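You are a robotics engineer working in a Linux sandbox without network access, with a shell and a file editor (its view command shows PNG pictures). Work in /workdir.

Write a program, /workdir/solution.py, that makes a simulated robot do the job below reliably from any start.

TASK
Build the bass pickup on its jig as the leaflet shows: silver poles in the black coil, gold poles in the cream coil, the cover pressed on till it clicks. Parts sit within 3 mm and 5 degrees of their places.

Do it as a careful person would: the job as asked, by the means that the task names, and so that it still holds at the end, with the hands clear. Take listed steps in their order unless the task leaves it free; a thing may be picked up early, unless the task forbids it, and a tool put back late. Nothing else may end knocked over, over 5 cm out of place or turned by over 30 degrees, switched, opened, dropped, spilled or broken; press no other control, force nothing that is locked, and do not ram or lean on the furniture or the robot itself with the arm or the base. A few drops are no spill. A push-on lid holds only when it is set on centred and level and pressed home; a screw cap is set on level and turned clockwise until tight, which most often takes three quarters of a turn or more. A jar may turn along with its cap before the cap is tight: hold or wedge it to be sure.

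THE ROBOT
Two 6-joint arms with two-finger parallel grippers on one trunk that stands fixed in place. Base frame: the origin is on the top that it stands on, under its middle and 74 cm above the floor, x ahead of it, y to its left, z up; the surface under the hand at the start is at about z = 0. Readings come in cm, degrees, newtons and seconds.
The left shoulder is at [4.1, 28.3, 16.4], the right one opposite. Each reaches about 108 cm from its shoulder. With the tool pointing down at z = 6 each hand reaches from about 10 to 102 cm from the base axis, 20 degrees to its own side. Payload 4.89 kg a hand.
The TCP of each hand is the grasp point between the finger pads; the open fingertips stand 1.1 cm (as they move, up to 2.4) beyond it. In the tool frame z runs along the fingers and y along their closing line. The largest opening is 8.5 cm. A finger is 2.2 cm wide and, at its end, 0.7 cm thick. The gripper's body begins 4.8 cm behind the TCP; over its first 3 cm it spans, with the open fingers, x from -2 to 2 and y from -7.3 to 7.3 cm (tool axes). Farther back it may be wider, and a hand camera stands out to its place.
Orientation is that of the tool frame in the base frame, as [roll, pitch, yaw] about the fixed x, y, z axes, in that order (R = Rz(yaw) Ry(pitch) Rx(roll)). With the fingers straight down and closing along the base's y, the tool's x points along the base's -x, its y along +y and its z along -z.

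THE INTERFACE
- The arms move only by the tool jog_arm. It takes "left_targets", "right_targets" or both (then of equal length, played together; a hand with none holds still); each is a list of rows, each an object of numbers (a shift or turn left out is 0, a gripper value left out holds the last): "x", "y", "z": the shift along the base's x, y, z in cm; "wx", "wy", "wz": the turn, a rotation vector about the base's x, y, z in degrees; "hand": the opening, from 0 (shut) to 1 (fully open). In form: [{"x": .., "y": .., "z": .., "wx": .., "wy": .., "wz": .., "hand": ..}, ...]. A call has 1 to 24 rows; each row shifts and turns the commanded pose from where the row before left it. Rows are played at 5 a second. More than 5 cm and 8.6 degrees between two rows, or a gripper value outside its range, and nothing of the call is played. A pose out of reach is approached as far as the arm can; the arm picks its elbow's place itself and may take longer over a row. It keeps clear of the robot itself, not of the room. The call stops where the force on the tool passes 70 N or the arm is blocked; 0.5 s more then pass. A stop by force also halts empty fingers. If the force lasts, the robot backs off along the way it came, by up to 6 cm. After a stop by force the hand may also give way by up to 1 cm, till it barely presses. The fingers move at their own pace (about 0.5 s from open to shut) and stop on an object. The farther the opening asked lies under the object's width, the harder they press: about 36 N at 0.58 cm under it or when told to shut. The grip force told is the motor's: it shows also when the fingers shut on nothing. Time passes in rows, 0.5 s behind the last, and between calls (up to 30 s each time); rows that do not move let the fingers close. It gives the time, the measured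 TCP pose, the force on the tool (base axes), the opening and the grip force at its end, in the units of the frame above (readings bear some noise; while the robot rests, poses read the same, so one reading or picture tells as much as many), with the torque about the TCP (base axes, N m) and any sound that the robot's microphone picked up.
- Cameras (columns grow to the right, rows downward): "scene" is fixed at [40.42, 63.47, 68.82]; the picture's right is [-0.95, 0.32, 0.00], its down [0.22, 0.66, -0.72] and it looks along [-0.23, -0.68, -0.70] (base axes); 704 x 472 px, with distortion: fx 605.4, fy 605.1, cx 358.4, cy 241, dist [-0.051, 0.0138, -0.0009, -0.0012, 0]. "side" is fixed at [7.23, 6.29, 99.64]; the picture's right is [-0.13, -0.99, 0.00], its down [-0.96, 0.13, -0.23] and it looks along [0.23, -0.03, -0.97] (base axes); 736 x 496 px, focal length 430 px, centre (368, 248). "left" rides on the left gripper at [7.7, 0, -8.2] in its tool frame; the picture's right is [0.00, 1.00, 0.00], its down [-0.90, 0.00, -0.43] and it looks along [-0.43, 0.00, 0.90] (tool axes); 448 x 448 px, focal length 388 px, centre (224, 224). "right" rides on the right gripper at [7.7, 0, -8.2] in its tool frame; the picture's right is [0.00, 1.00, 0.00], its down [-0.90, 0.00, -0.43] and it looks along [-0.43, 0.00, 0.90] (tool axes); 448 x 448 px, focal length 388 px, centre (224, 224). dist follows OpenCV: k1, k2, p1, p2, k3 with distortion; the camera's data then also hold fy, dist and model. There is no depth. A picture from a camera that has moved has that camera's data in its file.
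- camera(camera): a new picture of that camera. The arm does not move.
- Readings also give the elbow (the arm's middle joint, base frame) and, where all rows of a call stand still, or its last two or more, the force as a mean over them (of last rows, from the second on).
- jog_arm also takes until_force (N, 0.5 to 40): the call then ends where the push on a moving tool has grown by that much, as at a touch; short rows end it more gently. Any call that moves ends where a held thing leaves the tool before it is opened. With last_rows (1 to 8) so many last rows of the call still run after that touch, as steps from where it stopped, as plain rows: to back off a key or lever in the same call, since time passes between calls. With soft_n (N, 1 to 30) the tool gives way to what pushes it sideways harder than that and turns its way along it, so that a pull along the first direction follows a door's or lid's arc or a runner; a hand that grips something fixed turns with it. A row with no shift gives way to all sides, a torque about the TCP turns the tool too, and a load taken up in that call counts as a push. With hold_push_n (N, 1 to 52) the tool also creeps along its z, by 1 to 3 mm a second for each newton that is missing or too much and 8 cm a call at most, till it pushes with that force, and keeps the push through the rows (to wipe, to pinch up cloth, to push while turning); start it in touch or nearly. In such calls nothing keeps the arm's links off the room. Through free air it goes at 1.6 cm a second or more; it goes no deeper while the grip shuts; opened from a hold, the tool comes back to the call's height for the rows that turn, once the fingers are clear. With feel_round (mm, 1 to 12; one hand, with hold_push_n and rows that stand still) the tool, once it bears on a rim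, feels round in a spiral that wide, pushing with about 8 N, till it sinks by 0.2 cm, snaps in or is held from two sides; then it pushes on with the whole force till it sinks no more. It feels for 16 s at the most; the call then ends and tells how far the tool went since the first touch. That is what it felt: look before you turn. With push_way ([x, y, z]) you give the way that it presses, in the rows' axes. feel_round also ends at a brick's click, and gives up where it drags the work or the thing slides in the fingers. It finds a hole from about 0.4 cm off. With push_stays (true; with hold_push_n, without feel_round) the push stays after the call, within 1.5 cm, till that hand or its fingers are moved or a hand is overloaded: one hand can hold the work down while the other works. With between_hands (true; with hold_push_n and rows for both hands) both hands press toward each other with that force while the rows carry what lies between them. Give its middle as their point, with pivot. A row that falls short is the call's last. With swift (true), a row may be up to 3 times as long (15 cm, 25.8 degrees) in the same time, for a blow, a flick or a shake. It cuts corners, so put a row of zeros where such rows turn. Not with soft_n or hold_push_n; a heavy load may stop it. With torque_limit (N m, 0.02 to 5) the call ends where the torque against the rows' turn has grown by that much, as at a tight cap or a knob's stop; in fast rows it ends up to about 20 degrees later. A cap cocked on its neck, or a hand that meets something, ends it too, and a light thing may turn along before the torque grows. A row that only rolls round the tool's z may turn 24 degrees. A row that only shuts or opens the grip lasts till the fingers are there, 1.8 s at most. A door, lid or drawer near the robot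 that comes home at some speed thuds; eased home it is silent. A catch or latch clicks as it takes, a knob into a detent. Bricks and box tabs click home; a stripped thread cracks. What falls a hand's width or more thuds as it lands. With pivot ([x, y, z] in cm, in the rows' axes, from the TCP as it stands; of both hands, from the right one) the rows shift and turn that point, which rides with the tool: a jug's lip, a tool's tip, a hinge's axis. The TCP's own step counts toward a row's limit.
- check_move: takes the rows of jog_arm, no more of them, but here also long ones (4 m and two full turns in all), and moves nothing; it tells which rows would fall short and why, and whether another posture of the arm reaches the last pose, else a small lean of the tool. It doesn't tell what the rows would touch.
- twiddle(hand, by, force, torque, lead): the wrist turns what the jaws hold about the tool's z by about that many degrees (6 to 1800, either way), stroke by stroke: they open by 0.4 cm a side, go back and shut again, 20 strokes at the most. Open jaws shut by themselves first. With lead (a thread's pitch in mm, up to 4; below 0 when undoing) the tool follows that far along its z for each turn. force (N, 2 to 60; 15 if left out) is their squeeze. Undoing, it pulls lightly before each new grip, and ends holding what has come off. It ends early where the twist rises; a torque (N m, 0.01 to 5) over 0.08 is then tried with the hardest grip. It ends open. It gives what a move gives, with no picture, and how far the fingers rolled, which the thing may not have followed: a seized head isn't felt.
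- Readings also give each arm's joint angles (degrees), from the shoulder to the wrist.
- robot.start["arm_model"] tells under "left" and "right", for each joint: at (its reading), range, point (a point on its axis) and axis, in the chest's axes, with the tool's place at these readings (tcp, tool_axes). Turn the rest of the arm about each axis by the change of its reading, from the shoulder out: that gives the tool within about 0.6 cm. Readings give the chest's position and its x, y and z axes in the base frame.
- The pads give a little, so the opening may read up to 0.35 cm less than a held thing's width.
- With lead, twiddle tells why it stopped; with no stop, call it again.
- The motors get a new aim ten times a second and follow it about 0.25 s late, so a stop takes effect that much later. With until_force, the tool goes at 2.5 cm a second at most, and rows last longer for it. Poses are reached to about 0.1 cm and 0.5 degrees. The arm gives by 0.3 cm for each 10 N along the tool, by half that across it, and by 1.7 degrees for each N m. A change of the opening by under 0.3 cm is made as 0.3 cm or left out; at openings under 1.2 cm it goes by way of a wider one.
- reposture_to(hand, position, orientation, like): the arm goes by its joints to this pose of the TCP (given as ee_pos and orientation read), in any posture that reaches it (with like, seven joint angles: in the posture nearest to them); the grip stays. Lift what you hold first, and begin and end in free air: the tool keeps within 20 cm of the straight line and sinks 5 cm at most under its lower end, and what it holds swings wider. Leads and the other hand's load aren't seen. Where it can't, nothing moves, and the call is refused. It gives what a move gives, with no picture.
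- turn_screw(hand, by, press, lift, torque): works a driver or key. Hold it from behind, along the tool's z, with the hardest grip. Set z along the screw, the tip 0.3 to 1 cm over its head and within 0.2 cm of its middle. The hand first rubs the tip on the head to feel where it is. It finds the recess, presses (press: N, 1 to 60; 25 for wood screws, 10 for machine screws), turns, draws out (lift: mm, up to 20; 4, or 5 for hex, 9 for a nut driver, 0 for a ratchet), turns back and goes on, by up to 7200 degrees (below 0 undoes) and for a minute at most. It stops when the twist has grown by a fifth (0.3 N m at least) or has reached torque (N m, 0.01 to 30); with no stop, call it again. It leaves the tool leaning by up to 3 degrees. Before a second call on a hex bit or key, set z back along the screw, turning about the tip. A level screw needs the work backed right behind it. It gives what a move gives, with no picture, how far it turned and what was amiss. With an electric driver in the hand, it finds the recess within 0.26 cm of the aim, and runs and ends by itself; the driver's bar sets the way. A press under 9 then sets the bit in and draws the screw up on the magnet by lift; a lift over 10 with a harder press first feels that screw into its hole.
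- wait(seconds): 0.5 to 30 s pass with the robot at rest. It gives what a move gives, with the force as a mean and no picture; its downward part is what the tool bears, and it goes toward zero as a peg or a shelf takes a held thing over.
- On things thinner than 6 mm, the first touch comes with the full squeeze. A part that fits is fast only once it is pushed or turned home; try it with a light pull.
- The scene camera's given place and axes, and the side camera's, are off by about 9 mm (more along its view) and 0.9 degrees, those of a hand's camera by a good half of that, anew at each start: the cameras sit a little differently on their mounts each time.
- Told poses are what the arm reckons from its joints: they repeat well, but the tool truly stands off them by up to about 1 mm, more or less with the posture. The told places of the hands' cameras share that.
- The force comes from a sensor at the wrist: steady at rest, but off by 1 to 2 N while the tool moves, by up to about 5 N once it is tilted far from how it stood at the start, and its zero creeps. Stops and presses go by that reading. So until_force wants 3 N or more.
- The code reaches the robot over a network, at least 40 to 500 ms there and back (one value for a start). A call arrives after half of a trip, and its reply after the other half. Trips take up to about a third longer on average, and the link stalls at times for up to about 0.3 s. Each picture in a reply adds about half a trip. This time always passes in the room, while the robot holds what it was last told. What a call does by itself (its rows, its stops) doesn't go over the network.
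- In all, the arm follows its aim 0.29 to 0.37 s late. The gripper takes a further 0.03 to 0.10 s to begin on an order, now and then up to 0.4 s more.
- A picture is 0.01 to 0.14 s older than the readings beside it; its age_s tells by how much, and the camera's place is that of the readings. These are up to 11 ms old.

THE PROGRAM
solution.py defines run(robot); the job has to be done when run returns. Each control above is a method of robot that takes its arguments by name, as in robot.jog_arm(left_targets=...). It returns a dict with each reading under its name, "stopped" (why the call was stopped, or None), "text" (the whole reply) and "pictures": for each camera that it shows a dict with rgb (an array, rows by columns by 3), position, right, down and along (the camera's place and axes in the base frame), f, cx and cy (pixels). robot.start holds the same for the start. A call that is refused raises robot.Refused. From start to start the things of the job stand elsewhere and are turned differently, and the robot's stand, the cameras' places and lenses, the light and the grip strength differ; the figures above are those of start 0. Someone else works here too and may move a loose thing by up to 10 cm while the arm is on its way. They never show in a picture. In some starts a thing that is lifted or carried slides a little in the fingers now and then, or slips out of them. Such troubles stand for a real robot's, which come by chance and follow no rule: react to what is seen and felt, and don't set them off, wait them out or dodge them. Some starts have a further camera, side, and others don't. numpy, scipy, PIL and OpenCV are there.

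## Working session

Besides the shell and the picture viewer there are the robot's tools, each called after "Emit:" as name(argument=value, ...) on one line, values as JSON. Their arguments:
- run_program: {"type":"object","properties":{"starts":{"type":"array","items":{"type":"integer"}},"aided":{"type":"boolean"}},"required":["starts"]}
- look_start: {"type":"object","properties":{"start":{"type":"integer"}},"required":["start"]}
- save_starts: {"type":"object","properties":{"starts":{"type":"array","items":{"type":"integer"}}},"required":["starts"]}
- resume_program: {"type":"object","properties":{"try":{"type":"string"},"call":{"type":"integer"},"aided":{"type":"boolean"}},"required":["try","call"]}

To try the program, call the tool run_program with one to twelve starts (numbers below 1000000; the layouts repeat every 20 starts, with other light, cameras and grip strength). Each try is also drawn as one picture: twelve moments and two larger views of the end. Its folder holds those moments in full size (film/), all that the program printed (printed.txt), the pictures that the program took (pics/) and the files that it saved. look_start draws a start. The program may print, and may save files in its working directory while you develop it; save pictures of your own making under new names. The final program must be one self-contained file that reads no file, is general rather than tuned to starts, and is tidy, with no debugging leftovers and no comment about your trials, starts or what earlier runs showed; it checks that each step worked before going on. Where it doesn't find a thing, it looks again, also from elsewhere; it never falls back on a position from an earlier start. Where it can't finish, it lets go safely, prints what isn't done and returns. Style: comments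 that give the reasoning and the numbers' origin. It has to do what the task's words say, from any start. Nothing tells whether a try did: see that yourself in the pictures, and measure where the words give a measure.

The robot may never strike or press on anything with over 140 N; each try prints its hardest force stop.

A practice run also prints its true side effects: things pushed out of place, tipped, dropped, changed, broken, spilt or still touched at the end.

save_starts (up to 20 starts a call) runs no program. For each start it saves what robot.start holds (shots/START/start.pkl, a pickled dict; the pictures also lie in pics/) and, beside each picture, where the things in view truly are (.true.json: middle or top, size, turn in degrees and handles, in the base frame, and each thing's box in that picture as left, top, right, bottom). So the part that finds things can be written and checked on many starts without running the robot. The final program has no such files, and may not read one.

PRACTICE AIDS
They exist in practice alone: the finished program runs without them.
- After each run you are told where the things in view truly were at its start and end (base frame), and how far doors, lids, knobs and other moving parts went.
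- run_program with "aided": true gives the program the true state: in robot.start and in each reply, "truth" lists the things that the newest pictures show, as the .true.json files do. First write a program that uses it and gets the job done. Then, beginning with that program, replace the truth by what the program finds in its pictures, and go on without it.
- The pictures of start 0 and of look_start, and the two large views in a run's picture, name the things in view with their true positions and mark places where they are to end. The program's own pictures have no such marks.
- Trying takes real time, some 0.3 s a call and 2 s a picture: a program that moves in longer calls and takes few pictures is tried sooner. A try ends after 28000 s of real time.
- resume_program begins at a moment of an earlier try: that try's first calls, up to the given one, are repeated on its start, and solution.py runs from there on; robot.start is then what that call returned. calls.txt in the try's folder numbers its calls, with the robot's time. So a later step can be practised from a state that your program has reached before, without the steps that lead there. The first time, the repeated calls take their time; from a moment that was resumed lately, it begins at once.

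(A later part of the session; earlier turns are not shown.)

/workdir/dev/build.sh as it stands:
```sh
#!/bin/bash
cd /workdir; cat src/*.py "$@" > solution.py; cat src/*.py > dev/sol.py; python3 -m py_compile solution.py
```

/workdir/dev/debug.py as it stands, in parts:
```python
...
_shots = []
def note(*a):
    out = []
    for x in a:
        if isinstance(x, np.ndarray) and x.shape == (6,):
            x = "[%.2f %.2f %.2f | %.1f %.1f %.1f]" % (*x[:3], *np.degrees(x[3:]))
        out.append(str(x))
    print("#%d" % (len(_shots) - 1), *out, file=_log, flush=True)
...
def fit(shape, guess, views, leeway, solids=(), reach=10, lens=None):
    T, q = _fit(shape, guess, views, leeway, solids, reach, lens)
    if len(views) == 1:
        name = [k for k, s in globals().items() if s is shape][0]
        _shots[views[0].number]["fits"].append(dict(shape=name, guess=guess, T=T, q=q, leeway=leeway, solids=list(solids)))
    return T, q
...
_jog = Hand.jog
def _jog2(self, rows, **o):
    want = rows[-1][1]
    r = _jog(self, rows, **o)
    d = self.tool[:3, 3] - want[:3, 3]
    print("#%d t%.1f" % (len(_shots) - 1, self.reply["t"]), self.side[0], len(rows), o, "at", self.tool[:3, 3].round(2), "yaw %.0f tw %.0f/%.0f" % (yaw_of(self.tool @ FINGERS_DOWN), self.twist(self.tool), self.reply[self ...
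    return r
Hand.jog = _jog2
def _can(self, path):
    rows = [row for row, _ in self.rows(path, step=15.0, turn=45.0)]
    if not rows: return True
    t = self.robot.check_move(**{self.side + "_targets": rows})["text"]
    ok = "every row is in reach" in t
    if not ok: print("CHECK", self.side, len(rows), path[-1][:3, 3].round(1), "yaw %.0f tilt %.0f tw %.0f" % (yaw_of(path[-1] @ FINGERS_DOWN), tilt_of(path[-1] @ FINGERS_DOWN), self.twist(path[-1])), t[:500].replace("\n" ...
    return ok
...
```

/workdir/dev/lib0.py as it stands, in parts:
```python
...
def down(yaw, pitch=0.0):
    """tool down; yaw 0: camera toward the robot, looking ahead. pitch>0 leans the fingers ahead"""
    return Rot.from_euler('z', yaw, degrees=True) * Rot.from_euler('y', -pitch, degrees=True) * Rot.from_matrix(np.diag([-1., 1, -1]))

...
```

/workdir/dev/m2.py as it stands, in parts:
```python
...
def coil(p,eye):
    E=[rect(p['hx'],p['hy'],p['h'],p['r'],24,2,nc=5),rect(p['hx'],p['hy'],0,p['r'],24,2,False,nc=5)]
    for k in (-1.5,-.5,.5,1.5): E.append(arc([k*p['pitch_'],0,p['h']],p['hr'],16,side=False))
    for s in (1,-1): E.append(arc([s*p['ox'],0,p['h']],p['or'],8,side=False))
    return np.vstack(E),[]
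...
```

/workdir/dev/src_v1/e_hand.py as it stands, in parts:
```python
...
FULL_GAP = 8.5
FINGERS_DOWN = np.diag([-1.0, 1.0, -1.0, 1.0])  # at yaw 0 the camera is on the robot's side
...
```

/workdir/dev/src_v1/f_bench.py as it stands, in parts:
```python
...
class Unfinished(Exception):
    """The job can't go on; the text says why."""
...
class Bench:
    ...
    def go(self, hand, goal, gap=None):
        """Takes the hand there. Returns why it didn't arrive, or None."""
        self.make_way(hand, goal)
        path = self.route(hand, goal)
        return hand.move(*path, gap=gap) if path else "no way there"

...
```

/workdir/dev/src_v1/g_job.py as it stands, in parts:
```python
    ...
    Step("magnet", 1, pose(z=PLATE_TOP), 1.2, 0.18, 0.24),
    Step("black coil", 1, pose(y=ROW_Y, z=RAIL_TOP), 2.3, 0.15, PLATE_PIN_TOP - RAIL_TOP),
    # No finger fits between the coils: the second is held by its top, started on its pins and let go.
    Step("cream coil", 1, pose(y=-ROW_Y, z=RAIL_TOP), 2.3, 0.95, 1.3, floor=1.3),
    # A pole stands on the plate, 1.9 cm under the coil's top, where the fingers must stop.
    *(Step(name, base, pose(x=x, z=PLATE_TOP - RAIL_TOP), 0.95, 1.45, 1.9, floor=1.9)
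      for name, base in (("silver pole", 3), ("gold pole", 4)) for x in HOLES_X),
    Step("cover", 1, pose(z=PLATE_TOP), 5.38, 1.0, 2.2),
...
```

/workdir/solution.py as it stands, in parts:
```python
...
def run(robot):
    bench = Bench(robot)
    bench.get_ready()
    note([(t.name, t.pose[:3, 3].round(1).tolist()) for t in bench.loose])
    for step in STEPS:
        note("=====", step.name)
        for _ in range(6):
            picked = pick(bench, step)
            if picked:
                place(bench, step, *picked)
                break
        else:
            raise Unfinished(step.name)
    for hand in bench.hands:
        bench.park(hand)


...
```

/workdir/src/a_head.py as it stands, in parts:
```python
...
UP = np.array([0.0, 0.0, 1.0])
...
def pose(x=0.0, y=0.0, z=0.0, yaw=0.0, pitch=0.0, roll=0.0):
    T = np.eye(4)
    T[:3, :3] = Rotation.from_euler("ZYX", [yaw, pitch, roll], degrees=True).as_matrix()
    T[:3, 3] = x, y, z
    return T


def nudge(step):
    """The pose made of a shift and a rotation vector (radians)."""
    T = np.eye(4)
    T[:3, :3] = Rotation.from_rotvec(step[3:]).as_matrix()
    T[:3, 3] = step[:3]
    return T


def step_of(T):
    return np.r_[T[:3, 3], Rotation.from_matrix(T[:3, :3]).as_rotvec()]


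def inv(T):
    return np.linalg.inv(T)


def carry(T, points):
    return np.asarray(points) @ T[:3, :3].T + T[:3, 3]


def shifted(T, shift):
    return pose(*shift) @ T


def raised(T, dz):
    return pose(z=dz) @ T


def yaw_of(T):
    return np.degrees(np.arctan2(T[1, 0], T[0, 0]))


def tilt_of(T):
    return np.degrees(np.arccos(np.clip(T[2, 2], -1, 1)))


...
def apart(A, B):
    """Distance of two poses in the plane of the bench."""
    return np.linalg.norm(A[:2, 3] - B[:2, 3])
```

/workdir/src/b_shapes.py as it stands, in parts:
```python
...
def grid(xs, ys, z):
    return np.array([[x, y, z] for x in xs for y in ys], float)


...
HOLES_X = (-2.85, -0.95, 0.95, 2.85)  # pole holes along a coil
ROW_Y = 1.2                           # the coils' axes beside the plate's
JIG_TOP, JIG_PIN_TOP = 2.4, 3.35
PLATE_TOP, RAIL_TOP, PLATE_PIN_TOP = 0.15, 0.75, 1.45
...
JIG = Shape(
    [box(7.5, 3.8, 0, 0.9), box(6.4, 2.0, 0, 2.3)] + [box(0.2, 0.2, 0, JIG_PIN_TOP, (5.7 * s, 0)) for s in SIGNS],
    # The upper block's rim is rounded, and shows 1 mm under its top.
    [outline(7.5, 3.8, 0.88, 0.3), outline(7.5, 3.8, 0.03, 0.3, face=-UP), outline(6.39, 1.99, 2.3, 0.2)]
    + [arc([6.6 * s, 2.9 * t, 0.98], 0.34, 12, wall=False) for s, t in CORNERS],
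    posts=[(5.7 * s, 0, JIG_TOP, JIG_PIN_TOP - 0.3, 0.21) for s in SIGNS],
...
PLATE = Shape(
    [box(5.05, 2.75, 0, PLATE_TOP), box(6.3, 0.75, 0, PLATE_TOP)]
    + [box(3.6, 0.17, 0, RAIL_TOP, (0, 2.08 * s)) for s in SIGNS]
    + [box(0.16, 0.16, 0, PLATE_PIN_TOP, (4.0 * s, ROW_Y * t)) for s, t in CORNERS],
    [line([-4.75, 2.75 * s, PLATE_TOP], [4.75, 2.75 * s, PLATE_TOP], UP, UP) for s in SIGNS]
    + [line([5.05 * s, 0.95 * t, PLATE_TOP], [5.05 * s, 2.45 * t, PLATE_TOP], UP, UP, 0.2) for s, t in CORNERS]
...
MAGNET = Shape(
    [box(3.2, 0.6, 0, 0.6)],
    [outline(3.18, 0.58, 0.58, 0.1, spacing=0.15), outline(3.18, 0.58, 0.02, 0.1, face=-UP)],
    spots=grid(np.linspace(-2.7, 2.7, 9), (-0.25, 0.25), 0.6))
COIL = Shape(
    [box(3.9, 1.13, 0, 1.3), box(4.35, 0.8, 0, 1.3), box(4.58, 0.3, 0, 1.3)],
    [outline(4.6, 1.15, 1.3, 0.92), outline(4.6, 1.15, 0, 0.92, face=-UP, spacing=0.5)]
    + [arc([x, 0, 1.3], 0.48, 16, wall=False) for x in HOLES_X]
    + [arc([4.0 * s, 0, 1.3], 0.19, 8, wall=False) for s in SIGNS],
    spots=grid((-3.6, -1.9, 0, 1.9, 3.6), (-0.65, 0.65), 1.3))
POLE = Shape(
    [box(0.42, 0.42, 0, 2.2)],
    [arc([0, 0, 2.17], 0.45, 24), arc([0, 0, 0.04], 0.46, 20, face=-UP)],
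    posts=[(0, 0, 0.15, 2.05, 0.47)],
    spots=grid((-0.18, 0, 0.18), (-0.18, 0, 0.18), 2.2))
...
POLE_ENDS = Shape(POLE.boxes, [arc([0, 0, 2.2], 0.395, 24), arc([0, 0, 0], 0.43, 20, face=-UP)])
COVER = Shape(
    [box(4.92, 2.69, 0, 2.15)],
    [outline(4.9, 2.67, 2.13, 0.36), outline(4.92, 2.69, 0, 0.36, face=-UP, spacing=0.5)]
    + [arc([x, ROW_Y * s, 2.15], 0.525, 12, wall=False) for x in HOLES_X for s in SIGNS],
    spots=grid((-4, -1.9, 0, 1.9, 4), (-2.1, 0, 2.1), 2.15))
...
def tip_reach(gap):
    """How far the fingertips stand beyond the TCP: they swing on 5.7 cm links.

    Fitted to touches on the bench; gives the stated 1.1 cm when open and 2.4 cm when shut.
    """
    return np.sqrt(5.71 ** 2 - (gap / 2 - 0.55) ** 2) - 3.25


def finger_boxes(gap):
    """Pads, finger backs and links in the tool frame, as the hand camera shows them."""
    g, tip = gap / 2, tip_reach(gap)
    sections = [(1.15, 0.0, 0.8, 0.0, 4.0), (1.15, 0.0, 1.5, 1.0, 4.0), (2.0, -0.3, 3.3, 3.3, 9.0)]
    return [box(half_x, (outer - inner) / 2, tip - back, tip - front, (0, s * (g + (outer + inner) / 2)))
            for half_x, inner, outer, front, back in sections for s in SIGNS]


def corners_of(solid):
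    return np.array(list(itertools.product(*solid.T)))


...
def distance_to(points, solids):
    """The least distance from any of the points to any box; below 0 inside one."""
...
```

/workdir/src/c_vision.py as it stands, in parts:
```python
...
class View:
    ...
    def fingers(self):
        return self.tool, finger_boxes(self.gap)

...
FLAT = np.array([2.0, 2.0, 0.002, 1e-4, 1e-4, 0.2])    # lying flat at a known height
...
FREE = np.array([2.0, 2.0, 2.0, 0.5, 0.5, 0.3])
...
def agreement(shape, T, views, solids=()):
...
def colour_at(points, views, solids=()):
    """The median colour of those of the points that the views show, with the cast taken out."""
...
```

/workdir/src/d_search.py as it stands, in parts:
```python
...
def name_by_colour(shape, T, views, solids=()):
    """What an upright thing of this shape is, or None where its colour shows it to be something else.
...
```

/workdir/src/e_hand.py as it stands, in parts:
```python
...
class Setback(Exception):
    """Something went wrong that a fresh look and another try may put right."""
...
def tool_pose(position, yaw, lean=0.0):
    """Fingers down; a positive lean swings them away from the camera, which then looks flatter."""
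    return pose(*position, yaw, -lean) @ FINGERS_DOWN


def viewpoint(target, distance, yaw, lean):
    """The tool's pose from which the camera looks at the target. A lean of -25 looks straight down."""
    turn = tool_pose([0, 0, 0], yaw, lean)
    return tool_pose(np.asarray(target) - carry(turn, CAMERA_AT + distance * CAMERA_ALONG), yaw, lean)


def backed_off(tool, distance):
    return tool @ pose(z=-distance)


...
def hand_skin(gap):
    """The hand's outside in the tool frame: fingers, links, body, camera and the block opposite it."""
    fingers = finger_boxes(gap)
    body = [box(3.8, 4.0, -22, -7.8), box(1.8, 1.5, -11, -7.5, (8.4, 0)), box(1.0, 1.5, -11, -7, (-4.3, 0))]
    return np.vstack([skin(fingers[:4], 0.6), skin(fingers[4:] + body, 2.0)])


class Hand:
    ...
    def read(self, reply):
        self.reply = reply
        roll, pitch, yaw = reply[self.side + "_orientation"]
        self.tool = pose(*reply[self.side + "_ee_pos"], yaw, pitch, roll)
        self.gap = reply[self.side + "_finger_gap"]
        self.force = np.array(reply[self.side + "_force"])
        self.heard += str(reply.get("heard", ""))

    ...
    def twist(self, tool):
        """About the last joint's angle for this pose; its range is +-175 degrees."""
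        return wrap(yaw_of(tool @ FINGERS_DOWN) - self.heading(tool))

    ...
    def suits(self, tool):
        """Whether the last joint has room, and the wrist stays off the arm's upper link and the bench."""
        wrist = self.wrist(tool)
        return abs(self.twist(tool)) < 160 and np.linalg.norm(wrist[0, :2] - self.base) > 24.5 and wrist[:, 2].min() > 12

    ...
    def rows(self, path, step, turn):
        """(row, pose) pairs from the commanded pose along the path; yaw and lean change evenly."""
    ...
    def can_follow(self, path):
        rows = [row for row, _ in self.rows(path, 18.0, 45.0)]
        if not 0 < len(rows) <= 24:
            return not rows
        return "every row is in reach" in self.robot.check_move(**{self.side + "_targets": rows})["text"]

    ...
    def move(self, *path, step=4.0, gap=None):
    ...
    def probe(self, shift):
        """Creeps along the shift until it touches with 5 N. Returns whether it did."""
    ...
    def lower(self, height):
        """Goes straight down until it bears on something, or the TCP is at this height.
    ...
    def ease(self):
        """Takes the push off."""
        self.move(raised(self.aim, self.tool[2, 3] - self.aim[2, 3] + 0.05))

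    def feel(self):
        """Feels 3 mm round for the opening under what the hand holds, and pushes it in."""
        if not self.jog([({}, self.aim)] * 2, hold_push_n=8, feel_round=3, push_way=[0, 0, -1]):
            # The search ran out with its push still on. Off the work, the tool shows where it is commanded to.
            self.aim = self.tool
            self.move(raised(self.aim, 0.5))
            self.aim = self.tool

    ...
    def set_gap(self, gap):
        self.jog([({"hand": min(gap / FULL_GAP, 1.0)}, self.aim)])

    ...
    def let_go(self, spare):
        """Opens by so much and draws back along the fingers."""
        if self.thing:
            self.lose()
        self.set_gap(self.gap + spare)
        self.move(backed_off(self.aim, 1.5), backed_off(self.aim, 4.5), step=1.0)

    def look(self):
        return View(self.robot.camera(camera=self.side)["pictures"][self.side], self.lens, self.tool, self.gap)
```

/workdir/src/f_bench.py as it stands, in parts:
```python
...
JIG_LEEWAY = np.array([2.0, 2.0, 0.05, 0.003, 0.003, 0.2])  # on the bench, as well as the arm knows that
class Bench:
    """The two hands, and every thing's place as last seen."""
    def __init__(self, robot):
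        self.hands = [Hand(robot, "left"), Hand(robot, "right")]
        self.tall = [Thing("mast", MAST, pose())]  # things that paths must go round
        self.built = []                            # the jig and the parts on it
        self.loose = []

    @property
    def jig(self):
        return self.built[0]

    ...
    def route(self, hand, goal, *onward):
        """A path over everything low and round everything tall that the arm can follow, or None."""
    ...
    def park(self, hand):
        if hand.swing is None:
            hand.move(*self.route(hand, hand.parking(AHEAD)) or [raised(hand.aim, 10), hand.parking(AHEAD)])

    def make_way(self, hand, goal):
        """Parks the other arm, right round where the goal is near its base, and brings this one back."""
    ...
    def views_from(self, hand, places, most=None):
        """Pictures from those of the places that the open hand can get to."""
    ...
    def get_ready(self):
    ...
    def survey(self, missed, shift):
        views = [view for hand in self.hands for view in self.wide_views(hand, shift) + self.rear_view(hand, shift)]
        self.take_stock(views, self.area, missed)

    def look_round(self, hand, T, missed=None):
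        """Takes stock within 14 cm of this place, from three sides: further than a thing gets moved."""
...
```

```bash
cd /workdir; rm src/g_job.py
cat > src/g_handling.py <<'EOF'

# ---------------------------------------------------------------- picking up and putting down

LIFT = 6.0   # parts are lifted this far: the finished pickup is 4.75 cm tall
SPARE = 1.2  # the fingers open this much wider than the part

# A way to take a thing: how unwelcome it is, the tool's pose in the thing's frame, the width gripped.
Grip = collections.namedtuple("Grip", "cost pose width")


def grip_at(tip, yaw, lean, width):
    """The tool's pose that has the middle of the fingertips at this point."""
    return backed_off(tool_pose(tip, yaw, lean), tip_reach(width))


def is_lying(thing):
    return tilt_of(thing.pose) > 35


def upright_grips(step):
    """Grips by which the part can go straight into its seat. Off-centre, leaning and high ones cost more."""
    if step.shape is POLE:
        return [Grip(0.006 * abs(lean), grip_at([0, 0, step.tip], yaw, lean, step.width), step.width)
                for yaw in range(0, 360, 15) for lean in (0, 12, -12, 24, -24, 34, -34)]
    # Leaning lowers a corner of the 2.2 cm wide fingertip, so the tip is raised by as much.
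    return [Grip(0.1 * abs(x) + 0.03 * abs(lean) + 2 * rise,
                 grip_at([x, 0, step.tip + rise + 1.1 * abs(np.sin(np.radians(lean)))], yaw, lean, step.width), step.width)
            for yaw in (0, 180) for x in (0, 1, -1, 2, -2) for lean in (0, 10, -10, 20, -20)
            for rise in (0, 0.25, 0.6) if step.tip + rise < step.top - 0.15]


def lying_grips(thing):
    """Grips for a part on its side, by which it can be stood up again."""
    _, width, height = thing.shape.size
    up = thing.pose[2, :3]
    # The part's frame, rolled so that z is on top and y is the level way across it.
    if thing.shape is POLE:
        lie = pose(z=height / 2, yaw=np.degrees(np.arctan2(up[1], up[0])), pitch=90)
        # A fingertip's corner takes the pole 0.6 cm from one end; leaning the other way then stands it on the other.
        return [Grip(0.01 * abs(lean - 50) if lean > 0 else 0.01 * abs(lean + 35),
                     lie @ pose(yaw=yaw) @ pose(-0.6 * np.sign(lean), 0, -0.4) @ grip_at([0, 0, 0], 0, lean, 0.95)
                     @ pose(x=1.1 * np.sign(lean)), 0.95)
                for yaw in (0, 180) for lean in (50, 40, 20, 1, -25, -35)]
    lie = pose(z=height / 2, roll=-90 * np.sign(up[1]))
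    return [Grip(0.1 * abs(x) + 0.03 * abs(lean), lie @ grip_at([x, 0, max(width / 2 - 1.0, 0)], yaw, lean, height), height)
            for yaw in (0, 180) for x in (0, 1, -1, 2, -2, 3, -3) for lean in (0, 15, -15)]


def room_for(bench, tool, points, thing):
    """How far the points stay from other things, here and on the way in along the fingers and out upward."""
    swept = np.vstack([carry(T, points) for T in (tool, backed_off(tool, 3), backed_off(tool, LIFT), raised(tool, 3))])
    # The tall things are known less exactly.
    return min(distance_to(swept, bench.solids(tool, thing)), distance_to(swept, [tall.solid for tall in bench.tall]) - 0.5)


def plan_grip(bench, thing, grips):
    """The hand, the grip and the path to over it; or None."""
    options = {hand: [] for hand in bench.hands}
    for grip in grips:
        tool = thing.pose @ grip.pose
        hands = [hand for hand in bench.hands if hand.suits(tool)]
        if hands and carry(tool, hand_skin(grip.width))[:, 2].min() > 0.03:
            room = room_for(bench, tool, hand_skin(grip.width + SPARE), thing)
            cost = grip.cost - min(room, 0.6) + sum(abs(tool - T).max() < 0.4 for T in bench.failed_grips)
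            for hand in hands if room > 0 else []:
                # The far arm has to reach round the mast and the near arm's base.
                options[hand].append((cost + abs(hand.twist(tool)) / 1500 - 0.006 * hand.outward * tool[1, 3], grip))
    for hand in sorted(filter(options.get, options), key=lambda hand: min(cost for cost, _ in options[hand])):
        bench.make_way(hand, thing.pose)
        for _, grip in sorted(options[hand], key=lambda option: option[0])[:20]:
            tool = thing.pose @ grip.pose
            path = bench.route(hand, backed_off(tool, LIFT), tool)
            if path:
                note("plan", hand.side, thing.name, thing.pose[:3, 3].round(1), "tilt %.0f cost %.2f" % (tilt_of(thing.pose), _), "lean %.0f" % (180 - tilt_of(tool)))
                return hand, grip, path
    note("no plan", thing.name, thing.pose[:3, 3].round(1), [len(o) for o in options.values()])
    return None


def see_close(bench, hand, thing):
    """Measures a loose thing from just above. Returns what its colour there shows it to be."""
    view, solids = hand.look(), bench.solids(thing.pose, thing)
    askew = thing.views or thing.shape is PLATE
    model = POLE_ENDS if thing.shape is POLE and not askew else thing.shape
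    T, _ = fit(model, thing.pose, thing.views + [view], FREE if askew else FLAT, solids)
    quality = agreement(model, T, [view], solids)
    name = thing.name if is_lying(thing) else name_by_colour(thing.shape, T, [view], solids)
    note("close", thing.name, name, round(quality, 2), step_of(inv(thing.pose) @ T), colour_at(carry(T, thing.shape.spots), [view], solids).round(2))
    if quality < (0.3 if is_lying(thing) else 0.55) or not name:
        raise Setback(f"the {thing.name} isn't where it was")
    thing.pose = T
    return name


def pick_up(bench, hand, thing, grip, path):
    """Lifts the thing. False where, from close by, it is another part or needs another plan."""
    wanted, planned = thing.name, thing.pose
    hand.move(*path, gap=grip.width + SPARE)
    thing.name, thing.seen_close = see_close(bench, hand, thing), True
    if thing.name != wanted or apart(thing.pose, planned) > 0.8:
        return False
    tool = thing.pose @ grip.pose
    bench.failed_grips.append(tool)  # until it has worked
    hand.move(backed_off(tool, 2.5))
    if hand.probe(2.5 * tool[:3, 2]):
        raise Setback(f"the fingers touched something beside the {thing.name}")
    # It may have been moved while the fingers came down.
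    planned = thing.pose
    see_close(bench, hand, thing)
    if apart(thing.pose, planned) > 0.5:
        raise Setback(f"the {thing.name} has moved")
    hand.set_gap(0)
    note("gap", hand.gap, grip.width)
    if not -0.4 < hand.gap - grip.width < 0.2:  # the pads give by up to 0.35 cm
        raise Setback(f"the fingers missed the {thing.name}")
    # The jaws centre and square the part; they leave its place along and up the pads as it was.
    held = inv(grip.pose)
    middle = [0, 0, thing.shape.size[2] / 2]
    shift = carry(inv(hand.tool) @ thing.pose, middle) - carry(held, middle)
    hand.thing, hand.held = thing, shifted(held, shift * [1, 0, 1])
    bench.loose.remove(thing)
    bench.failed_grips.pop()
    hand.move(raised(tool, 1.0), raised(tool, LIFT), step=1.5)
    return True


def put_down(bench, hand):
    """Sets what the hand holds on a free spot nearby, upright or so nearly that it rights itself."""
    upright = inv(hand.held)
    axis = np.cross(upright[:3, 2], -UP)
    lean = np.degrees(np.arcsin(min(np.linalg.norm(axis), 1)))
    # A pole falls back on its end from up to 21 degrees, the others on their faces from 60 or more.
    # Failing that, the part is laid down as it was taken, where there is more room to take it again.
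    tilts = [0, 10] if hand.thing.shape is POLE else [0, 45]
    points = np.vstack([hand_skin(round(hand.gap + SPARE, 1)), hand.outside])
    spots = sorted(grid(range(18, 42, 3), range(-30, 31, 3), 0), key=lambda spot: np.linalg.norm(spot[:2] - hand.tool[:2, 3]))
    for tilt in [tilt for tilt in tilts if tilt < lean] + [lean]:
        turned = nudge(np.r_[0, 0, 0, np.radians(tilt) * axis / (np.linalg.norm(axis) + 1e-9)]) @ upright
        lowest = carry(turned, points)[:, 2].min()
        if carry(turned @ hand.held, hand.thing.shape.skin)[:, 2].min() - lowest > 0.6 and tilt < lean:
            continue  # the hand would touch down long before the part
        first = yaw_of(hand.tool @ FINGERS_DOWN) - yaw_of(turned @ FINGERS_DOWN)
        tools = (pose(*spot - lowest * UP, first + yaw) @ turned for spot in spots for yaw in (0, 60, -60, 120, -120, 180))
        roomy = (tool for tool in tools if hand.suits(tool) and room_for(bench, tool, points, hand.thing) > 2.0)
        for tool in itertools.islice(roomy, 25):
            bench.make_way(hand, tool)
            path = bench.route(hand, raised(tool, 0.8), tool)
            if path:
                note("put down", hand.thing.name, tilt, lean, tool[:3, 3].round(1))
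                hand.move(*path)
                hand.probe(-0.8 * UP)
                return hand.let_go(SPARE)
    raise Unfinished(f"there is no room to put the {hand.thing.name} down")


def get_clear(bench, hand):
    """After a setback: empties the hand and lifts it off the work."""
    if hand.thing:
        hand.move(raised(hand.aim, 3), step=1.0)
        put_down(bench, hand)
    elif carry(hand.tool, hand.outside)[:, 2].min() < LIFT:
        hand.let_go(0.5)

EOF
cat > src/h_job.py <<'EOF'

# ---------------------------------------------------------------- the job

# One step of the leaflet.
#   base, seat:      the index of the built thing that takes the part, and the part's place on that
#   width, tip, top: the part is gripped across this width, with the fingertips this high on a side that ends at top
#   mouth, floor:    how far over the seat the part can first catch on something, and the fingers
#   slack:           a part that bears on something within this of its depth is in, one that is higher has caught
Step = collections.namedtuple("Step", "name shape base seat width tip top mouth floor slack")

STEPS = [
    # The plate is too thin to pinch off the bench, so it is taken by its two rails.
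    Step("plate", PLATE, 0, pose(z=JIG_TOP), 4.5, 0.28, RAIL_TOP, JIG_PIN_TOP - JIG_TOP, 0, 0.3),
    # The magnet lies between stops that are 0.24 cm high.
    Step("magnet", MAGNET, 1, pose(z=PLATE_TOP), 1.2, 0.18, 0.6, 0.24, 0, 0.13),
    Step("black coil", COIL, 1, pose(y=ROW_Y, z=RAIL_TOP), 2.3, 0.15, 1.3, PLATE_PIN_TOP - RAIL_TOP, 0, 0.3),
    # No finger fits between the coils: the second is held by its top, started on its pins and let go.
    Step("cream coil", COIL, 1, pose(y=-ROW_Y, z=RAIL_TOP), 2.3, 0.9, 1.3, 1.3, 1.3, 0.15),
    # A pole stands on the plate, 1.9 cm under the coil's top, where the fingers must stop.
    *(Step(name, POLE, base, pose(x=x, z=PLATE_TOP - RAIL_TOP), 0.95, 1.45, 2.2, 1.9, 1.9, 0.6)
      for name, base in (("silver pole", 3), ("gold pole", 4)) for x in HOLES_X),
    # The cover first bears on its catches, 0.17 cm over home.
    Step("cover", COVER, 1, pose(z=PLATE_TOP), 5.38, 1.0, 2.15, 2.2, 0, 0.4),
]

BUILT = np.array([0.3, 0.3, 0.002, 1e-4, 1e-4, 0.02])  # leeway of a part that sits in its seat


def choose(bench, step):
    """The loose thing to try next; a fallen one first, as it may be in the way.

    From afar a pole's colour can deceive, so any pole may be worth a close look.
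    """
    for shift in 0.0, 4.0, None:
        things = [thing for thing in bench.loose if thing.tries < 5
                  and (thing.name == step.name or thing.shape is step.shape is POLE and not thing.seen_close)]
        if things:
            return min(things, key=lambda thing: (thing.name != step.name, thing.tries // 2, not thing.views))
        if shift is not None:
            bench.survey(step, shift)
    raise Unfinished(f"no {step.name} was found that can be taken")


def see_held(hand, view):
    """Measures how the part sits in the fingers.

    One picture tells little about depth, so the part is first taken to be as deep in the fingers as
    before. If it then seems to have moved along the pads, it has more likely slid down.
    """
    thing, guess = hand.thing, hand.tool @ hand.held
    if thing.shape is POLE:
        model, snug, slid = POLE_ENDS, [0.5, 0.3, 0.015, 0.002, 0.002, 0.002], [0.02, 0.3, 1.0, 0.05, 0.05, 0.002]
    else:
        model, snug, slid = thing.shape, [0.5, 0.3, 0.02, 0.02, 0.03, 0.05], [0.5, 0.3, 1.0, 0.02, 0.2, 0.05]
    T, quality = fit(model, guess, [view], np.array(snug))
    note("held", round(quality, 2), step_of(inv(guess) @ T), colour_at(carry(T, thing.shape.spots), [view]).round(2))
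    if quality < 0.6 or abs((inv(hand.tool) @ T - hand.held)[0, 3]) > 0.1:
        fits = [fit(model, raised(guess, -drop) @ pose(pitch=pitch), [view], np.array(slid), reach=16)
                for drop in (0, 0.4, 0.8) for pitch in (0, 8, -8)]
        T, quality = max(fits + [(T, quality - 0.05)], key=lambda result: result[1])
        note("slid", round(quality, 2), step_of(inv(guess) @ T))
    if quality < 0.5:
        raise Setback(f"the {thing.name} has shifted in the fingers")
    thing.pose, hand.held = T, inv(hand.tool) @ T


def see_seat(bench, step, view, thing):
    """The seat's pose in this picture: the jig is measured first, then the part that bears the seat."""
    jig, quality = fit(JIG, bench.jig.pose, [view], JIG_LEEWAY,
                       [other.solid for other in bench.built[1:] + [thing]], reach=6)
    note("jig", round(quality, 2), step_of(inv(bench.jig.pose) @ jig))
    if quality > 0.6:
        shift = jig @ inv(bench.jig.pose)
        for other in bench.built:
            other.pose = shift @ other.pose
    base = bench.built[step.base]
    if step.base:
        solids = [other.solid for other in bench.built[1:] + [thing] if other is not base]
        T, quality = fit(base.shape, base.pose, [view], BUILT, solids, reach=4)
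        note("base", round(quality, 2), step_of(inv(base.pose) @ T))
        if quality > 0.6:
            base.pose = T
    return base.pose @ step.seat


def line_up(bench, step, hand, turn, hover):
    """Lines the part up over its seat by sight. Returns the tool's pose with the part home."""
    for _ in range(3):
        view = hand.look()
        see_held(hand, view)
        seat = see_seat(bench, step, view, hand.thing) @ turn
        home = seat @ inv(hand.held)
        error = step_of(inv(seat) @ hand.thing.pose)
        note("error", error)
        # Part and seat are seen in one picture, so so small a rest can be made up blind.
        if np.linalg.norm(error[:2]) < 0.25 and np.linalg.norm(error[3:]) < 0.03:
            break
        hand.move(raised(home, hover))
    return home


def press_to_click(hand, most):
    """Pushes down, 7 N harder each time, until the cover clicks or the push has grown by `most`."""
    unloaded = hand.force[2]
    for _ in range(8):
        if "snap" in hand.heard or hand.force[2] - unloaded > most:
            break
        hand.move(raised(hand.aim, -0.2))
        note("press", hand.force, hand.tool[2, 3].round(2), hand.heard)


def set_in(bench, step, hand):
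    """Carries the part over its seat, lines it up there and sets it in by touch."""
    seat, hover = bench.built[step.base].pose @ step.seat, step.mouth + 0.7
    # Every part fits either way round; a pole's frame is turned so that the fingers close across the coil.
    if step.shape is POLE:
        hand.held = hand.held @ pose(yaw=yaw_of(inv(hand.held) @ FINGERS_DOWN))
    for turn in sorted((pose(), pose(yaw=180)), key=lambda T: abs(hand.twist(seat @ T @ inv(hand.held)))):
        tool = raised(seat @ turn @ inv(hand.held), hover)
        bench.make_way(hand, tool)
        path = bench.route(hand, raised(tool, max(0, LIFT - seat[2, 3] - hover)), tool)
        if path:
            break
    else:
        raise Setback(f"the {step.name} can't be brought to the jig in this grip")
    hand.move(*path, tool)
    for _ in range(3):
        home = line_up(bench, step, hand, turn, hover)
        fingertips = carry(inv(hand.held), np.vstack([corners_of(pad) for pad in finger_boxes(step.width)[:2]]))
        depth = home[2, 3] + max(0, step.floor - fingertips[:, 2].min())
        hand.heard = ""
        hand.move(raised(home, step.mouth + 0.25))
        hand.lower(depth - 0.5)
        note("set", round(hand.tool[2, 3] - depth, 2), "let go", round(depth - home[2, 3], 2), hand.force)
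        if hand.tool[2, 3] > depth + step.slack:
            hand.feel()
            hand.lower(depth - 0.5)
            note("felt", round(hand.tool[2, 3] - depth, 2), hand.force, step_of(inv(home) @ hand.tool))
        if hand.tool[2, 3] < depth + step.slack:
            if step.shape is COVER:
                press_to_click(hand, 20)  # harder, and it slides in the fingers
            hand.ease()
            return hand.let_go(0.55)  # there is little room beside most seats
        hand.move(raised(hand.aim, home[2, 3] + hover - hand.tool[2, 3]), raised(home, hover), step=1.0)
    raise Setback(f"the {step.name} doesn't go in")


def press_cover(bench, hand, cover):
    """Presses on the cover's middle with the shut fingertips, between the two rows of poles."""
    tools = [cover @ grip_at([0, 0, COVER.size[2] + 0.6], yaw, 0, 0) for yaw in (0, 180)]
    path = bench.route(hand, min(tools, key=lambda tool: abs(hand.twist(tool))))
    if path:
        hand.move(*path, gap=0)
        hand.lower(hand.aim[2, 3] - 1.2)
        press_to_click(hand, 32)  # 40 N in all; a push fit takes up to 30
        hand.move(raised(hand.aim, 5))


def is_seated(bench, step, hand, thing):
    """Looks whether the part that has left the hand sits in its seat, and if so counts it as built."""
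    seat = bench.built[step.base].pose @ step.seat
    if apart(thing.pose, seat) > 3:
        return False
    hand.set_gap(FULL_GAP)
    views = [hand.look()]
    thing.pose = seat
    thing.pose = seat = see_seat(bench, step, views[0], thing)
    solids = [other.solid for other in bench.built]
    if step.shape is POLE:
        # The hole leaves a pole only its height to differ in, and one picture shows that.
        model, leeway = POLE_ENDS, np.array([0.02, 0.02, 1.0, 1e-4, 1e-4, 1e-4])
    else:
        model, leeway = step.shape, FREE
        places = [viewpoint(seat[:3, 3], 19, yaw * hand.outward, 0) for yaw in (0, 30, -30)]
        views += bench.views_from(hand, places, most=1)
    T, quality = fit(model, seat, views, leeway, solids)
    corners = corners_of(step.shape.boxes[0])
    off = abs(carry(T, corners) - carry(seat, corners)).max(0)
    there = quality > 0.55 and off[:2].max() < 0.3 and name_by_colour(step.shape, T, views, solids)
    note("seated?", step.name, there, round(quality, 2), off.round(2), step_of(inv(seat) @ T))
    if step.shape is COVER:
        if "snap" not in hand.heard and there and off[2] < 0.6:
            press_cover(bench, hand, seat)
        seated = "snap" in hand.heard
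    else:
        seated = there and off[2] < 0.22
    if seated:
        thing.pose, _ = fit(model, seat, views[:1], BUILT, solids, reach=4)
        bench.built.append(thing)
    return seated


def do_step(bench, step):
    """Tries until the part sits. Each round first sees what came of the one before."""
    hand = thing = None
    for _ in range(16):
        try:
            if thing:
                get_clear(bench, hand)
                if thing not in bench.loose and is_seated(bench, step, hand, thing):
                    return hand
                bench.look_round(hand, thing.pose, step)
                thing = None
            chosen = choose(bench, step)
            chosen.tries += 1
            plan = plan_grip(bench, chosen, lying_grips(chosen) if is_lying(chosen) else upright_grips(step))
            if plan:
                hand, thing = plan[0], chosen
                thing.name = step.name
                if not pick_up(bench, hand, thing, *plan[1:]):
                    thing = None
                elif is_lying(thing):
                    put_down(bench, hand)
                else:
                    set_in(bench, step, hand)
        except Setback as setback:
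            print(f"Setback: {setback}.")
            note("SETBACK", setback)
    raise Unfinished(f"the {step.name} couldn't be put in place")


def run(robot):
    bench = Bench(robot)
    try:
        bench.get_ready()
        plates = [thing.pose for thing in bench.loose if thing.shape is PLATE]
        for step in STEPS:
            note("=====", step.name)
            hand = do_step(bench, step)
            if plates:
                bench.look_round(hand, plates.pop())  # the plate may have hidden other things
        print("The pickup is built and its cover has clicked.")
    except (Unfinished, Setback, robot.Refused) as reason:
        undone = dict.fromkeys(step.name for step in STEPS[max(len(bench.built) - 1, 0):])
        print(f"Stopped: {reason}. Not done: {', '.join(undone)}.")
    for hand in bench.hands:
        try:
            get_clear(bench, hand)
            bench.park(hand)
        except (Unfinished, Setback, robot.Refused) as reason:
            print(f"The {hand.side} hand isn't clear: {reason}.")
EOF
python3 - <<'EOF'
import re
p='/workdir/src/f_bench.py'
s=open(p).read()
s=s.replace("""        self.loose = []

    @property
    def jig""","""        self.loose = []
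        self.failed_grips = []                     # tool poses that are better not tried again

    @property
    def jig""")
open(p,'w').write(s)
p='/workdir/dev/debug.py'
s=open(p).read()
s=s.replace("rows = [row for row, _ in self.rows(path, step=15.0, turn=45.0)]\n    if not rows: return True","rows = [row for row, _ in self.rows(path, 18.0, 45.0)]\n    if not 0 < len(rows) <= 24: return not rows")
s=s.replace("""    want = rows[-1][1]
    r = _jog(self, rows, **o)
""","""    want = rows[-1][1]
    try:
        r = _jog(self, rows, **o)
    except Setback:
        print("#%d SLIP" % (len(_shots) - 1), self.tool[:3, 3].round(2), self.gap, self.reply["stopped"], self.reply.get("heard"), file=_calls, flush=True)
        raise
""")
s=s.replace("""    if len(views) == 1:
        name = [k for k, s in globals().items() if s is shape][0]
        _shots[views[0].number]""","""    if not lens and len(_shots[views[-1].number]["fits"]) < 12:
        name = [k for k, s in globals().items() if s is shape][0]
        _shots[views[-1].number]""")
open(p,'w').write(s)
EOF
bash dev/build.sh dev/debug.py; cat dev/harness.py dev/t1.py dev/show.py dev/stat.py; ls runs
```

```text
import pickle, sys, time, json, glob, numpy as np, cv2
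sys.path.insert(0,'/workdir/dev')
from sol import *
import sol
from mont import mont
np.set_printoptions(precision=2, suppress=True, linewidth=200)
STARTS=[0,1,2,3,4,7,9,12,13,14,16,18]
def load(s, run='006', use=None):
    L=pickle.load(open(f'/workdir/runs/{run}_start{s}/log.pkl','rb'))
    lens={'left':Lens(),'right':Lens()}
    truth={}
    for l in L:
        l['view']=View(l['pic'],lens[l['side']],l['tool'],l['gap'])
        for t in l['truth'] or []:
            truth[(t['name'],round(t['centre'][0]),round(t['centre'][1]))]=t
    jigs={}
    for side in lens:
        v=[l['view'] for l in L if l['side']==side and l['tag']=='first']
        c=[l['view'] for l in L if l['side']==side and l['tag']=='calib']
        if use: c=[c[i] for i in use]
        jig,q=max([fit(JIG,T,v,LEVEL) for T in proposals(JIG,v,(10,40,-12,18))[:3]],key=lambda c:c[1])
        jig[2,3]=0
        jig,q=fit(JIG,jig,v+c,np.array([2,2,.05,.003,.003,.2]),reach=24,lens=lens[side])
        allv=[l['view'] for l in L if l['side']==side]
        jig,q=fit(JIG,jig,allv,np.array([2,2,.05,.003,.003,.2]),reach=6,lens=lens[side])
        jigs[side]=(jig,q)
        lens[side].balance=np.array([1.27,1,.69])/colour_at(carry(jig,JIG.spots),allv)
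    return L,lens,jigs,list(truth.values())
if __name__=='__main__':
    for s in STARTS:
        for use in (None,):
            t=time.time()
            L,lens,jigs,truth=load(s,use=use)
            for side in lens:
                j,q=jigs[side]; m=step_of(lens[side].mount)
                print(s,side[0],j[:3,3],round(yaw_of(j),2),round(tilt_of(j),2),'q%.2f'%q,m[:3],np.degrees(m[3:]),end=' | ')
            print('%.1f'%(time.time()-t))
from harness import *
AREA=(-8,56,-40,40)
starts=[int(a) for a in sys.argv[1:]] or STARTS
for s in starts:
    L,lens,jigs,truth=load(s)
    views=[l['view'] for l in L if l['tag'] in('survey','first')]
    t=time.time()
    known=[Thing('jig',JIG,jigs['left'][0]),Thing('mast',MAST,np.eye(4))]; jy=known[0].pose[1,3]; AREA=(-6,56,jy-36,jy+34)
    lf=find_leaflet(views,AREA)
    if lf: known.append(lf)
    sol.DEBUG[:]=[None]
    F=find_things(views,AREA,known)
    print('---',s,'%.1fs'%(time.time()-t),'leaflet',lf and (lf.pose[:2,3],round(yaw_of(lf.pose)),lf.shape.boxes[0][1,1].round(1)))
    used=set(); out=[]
    for f in F:
        q=[d[2] for d in sol.DEBUG[1:] if d[1] is f.pose] or [agreement(f.shape,f.pose,views)]
        mid=carry(f.pose,[0,0,{'plate':.73}.get(f.name,f.shape.top/2)])
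        i=min(range(len(truth)),key=lambda i:np.linalg.norm(np.array(truth[i]['centre'])-mid))
        near=truth[i]; d=np.linalg.norm(np.array(near['centre'])-mid); 
        ok=d<.6 and f.name.split()[0] in near['name']
        if ok: used.add(i)
        out.append(('%s %.2f'%(f.name[:6],q[0])+(' d%.2f'%d if d>.2 else '')+(' tilt %.0f/%d'%(tilt_of(f.pose),near['tilt']) if f.name=='plate' else '')) if ok else 'FALSE(%s %.2f at %s near %s %.1f)'%(f.name,q[0],mid.round(1),near['name'],d))
    print(' | '.join(out))
    print('   MISSED',[(t['name'],t['centre']) for i,t in enumerate(truth) if i not in used and any(k in t['name'] for k in('pole','coil','bass','bar m','plate'))])
    print('   best rejected',{n:max([round(d[2],2) for d in sol.DEBUG[1:] if d[0] is sh and not d[3]],default=0) for n,sh in dict(cover=COVER,coil=COIL,mag=MAGNET,pole=POLE,rest=PLATE_REST).items()})
# usage: show.py run out cols scale idx[:x,y,half] ...   draws the last fit of each shape
import sys, pickle, numpy as np, cv2
sys.path.insert(0,'/workdir/dev')
import sol
from sol import *
from mont import mont
def views_of(run):
    S=pickle.load(open(f'/workdir/runs/{run}/shots.pkl','rb'))
    for s in S:
        l=Lens(); l.mount,l.balance=s['lens']; s['view']=View(s['pic'],l,s['tool'],s['gap'])
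    return S
def overlay(s, fits, sc=1.0, crop=None, draw=True):
    v=s['view']; im=np.ascontiguousarray(s['pic']['rgb'][:,:,::-1])
    off=np.zeros(2); size=int(448*sc)
    if crop is not None:
        off=np.array(crop[:2])-crop[2]; sc=size/(2*crop[2])
    M=np.array([[sc,0,-off[0]*sc],[0,sc,-off[1]*sc]])
    im=cv2.warpAffine(im,M,(size,size),flags=cv2.INTER_CUBIC)
    im=(255*(im/255.)**0.75).astype(np.uint8)
    for f in fits if draw else []:
        pts,n,o,found=find_edges(v,getattr(sol,f['shape']),f['T'],f['solids'],2)
        if not len(pts): continue
        for p,ok in zip((v.project(carry(f['T'],pts))-off)*sc,found&(abs(o)<1)):
            cv2.circle(im,tuple(np.round(p*16).astype(int).tolist()),18,(255,255,0) if ok else (255,0,255),-1,cv2.LINE_AA,4)
    return np.ascontiguousarray(im[::-1,::-1])
if __name__=='__main__':
    run,out,cols,sc=sys.argv[1],sys.argv[2],int(sys.argv[3]),float(sys.argv[4])
    S=views_of(run); ims=[]
    for a in sys.argv[5:]:
        draw=not a.endswith('n'); a=a.rstrip('n')
        i,*c=a.split(':'); s=S[int(i)]
        fits=list({f['shape']:f for f in s['fits']}.values())
        crop=None
        if c and ',' in c[0]: crop=[float(x) for x in c[0].split(',')]
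        elif c:
            f=s['fits'][int(c[1]) if len(c)>1 else 0]
            crop=[*s['view'].project(carry(f['T'],[0,0,.6])),float(c[0])]
        im=overlay(s,fits,sc,crop,draw)
        cv2.putText(im,i+' '+' '.join('%s %.2f'%(f['shape'][:3],f['q']) for f in fits),(4,14),0,0.5,(255,255,255),1)
        ims.append(im)
    mont(ims,cols,out)
import sys,glob,re,numpy as np,collections
pat=sys.argv[1]
D=collections.defaultdict(list)
for f in sorted(glob.glob(f'runs/{pat}/notes.txt')):
    name=None
    for l in open(f):
        if '=====' in l: name=l.split('=====')[1].strip().replace('silver ','').replace('gold ','')
        m=re.match(r'#(\d+) (held|close|placed2?) .*?([\d.]+) (\[[^|\]]*\] )?\[([^\]]*\|[^\]]*)\]',l)
        if m:
            v=np.array(m[5].replace('|','').split(),float)
            D[m[2],name].append([float(m[3]),*v])
            if m[2]=='held' and (abs(v[:3]).max()>0.2 or abs(v[3:]).max()>1.8 or float(m[3])<0.6): print(f.split('/')[1],name,l.strip())
np.set_printoptions(precision=2,suppress=True,linewidth=200)
for k,v in sorted(D.items()):
    v=np.array(v); print(k,len(v),'minq %.2f'%v[:,0].min(),'mean',v.mean(0),'sd',v.std(0)[1:])
002_start0
003_start5
004_start5
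005_start5
006_start0
006_start1
006_start12
006_start13
006_start14
006_start16
006_start18
006_start2
006_start3
006_start4
006_start7
006_start9
007_start5
008_start5
009_start5
010_start5
011_start0
011_start1
011_start2
011_start3
011_start4
011_start6
011_start7
011_start8
```

View /workdir/start0/pics/000_scene.png

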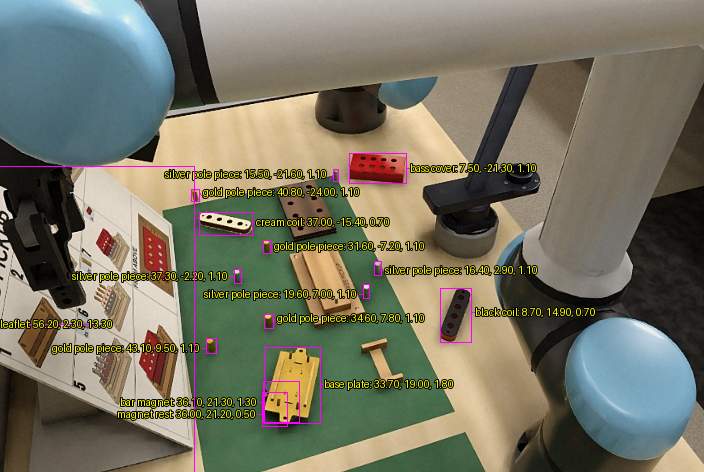

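```bash
cd /workdir; python3 - <<'EOF'
def sub(p, a, b):
    s=open(p).read(); assert s.count(a)==1, (p, a, s.count(a)); open(p,'w').write(s.replace(a,b))
g='src/g_handling.py'; h='src/h_job.py'
sub(g,'''        # A fingertip's corner takes the pole 0.6 cm from one end; leaning the other way then stands it on the other.
        return [Grip(0.01 * abs(lean - 50) if lean > 0 else 0.01 * abs(lean + 35),
                     lie @ pose(yaw=yaw) @ pose(-0.6 * np.sign(lean), 0, -0.4) @ grip_at([0, 0, 0], 0, lean, 0.95)
                     @ pose(x=1.1 * np.sign(lean)), 0.95)
                for yaw in (0, 180) for lean in (50, 40, 20, 1, -25, -35)]
''','''        # The fingertips' lower corners take the pole 0.55 cm from one end. Leaning the opposite way then
        # stands it on the other end; the camera allows 35 degrees to its side, the wrist 55 to the other.
        return [Grip(cost, lie @ pose(yaw=yaw) @ grip_at([-0.55 * np.sign(lean), 0, -0.35], 0, lean, 0.95)
                     @ pose(x=-1.1 * np.sign(lean)), 0.95)
                for yaw in (0, 180) for lean, cost in [(-55, 0), (-47, 0.05), (35, 0.1), (-20, 1), (1, 1), (20, 1)]]
''')
sub(g,'''    upright = inv(hand.held)
''','''    if hand.held[2, 2] > 0.1:  # a pole that was lying; its two ends are alike
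        hand.held = hand.held @ pose(z=hand.thing.shape.size[2], roll=180)
    upright = inv(hand.held)
''')
sub(g,'''def pick_up(bench, hand, thing, grip, path):
    """Lifts the thing. False where, from close by, it is another part or needs another plan."""
    wanted, planned = thing.name, thing.pose
''','''def pick_up(bench, wanted, thing, hand, grip, path):
    """Lifts the thing. False where, from close by, it isn't the wanted part or needs another plan."""
    planned = thing.pose
''')
sub(h,'''                thing.name = step.name
                if not pick_up(bench, hand, thing, *plan[1:]):''','''                if not pick_up(bench, step.name, thing, *plan):''')
sub(h,'''        if "snap" not in hand.heard and there and off[2] < 0.6:
            press_cover(bench, hand, seat)
        seated = "snap" in hand.heard
''','''        if "snap" not in hand.heard and there and off[2] < 0.6:
            press_cover(bench, hand, seat)
        # A cover that looks home and has stood the full press must not be pulled off again.
        seated = "snap" in hand.heard or there and off[2] < 0.1
''')
sub(h,"for _ in range(8):\n        if \"snap\"","for _ in range(6):\n        if \"snap\"")
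EOF
bash dev/build.sh dev/debug.py; python3 -m pyflakes solution.py 2>/dev/null | head
```

```text
(no output)
```

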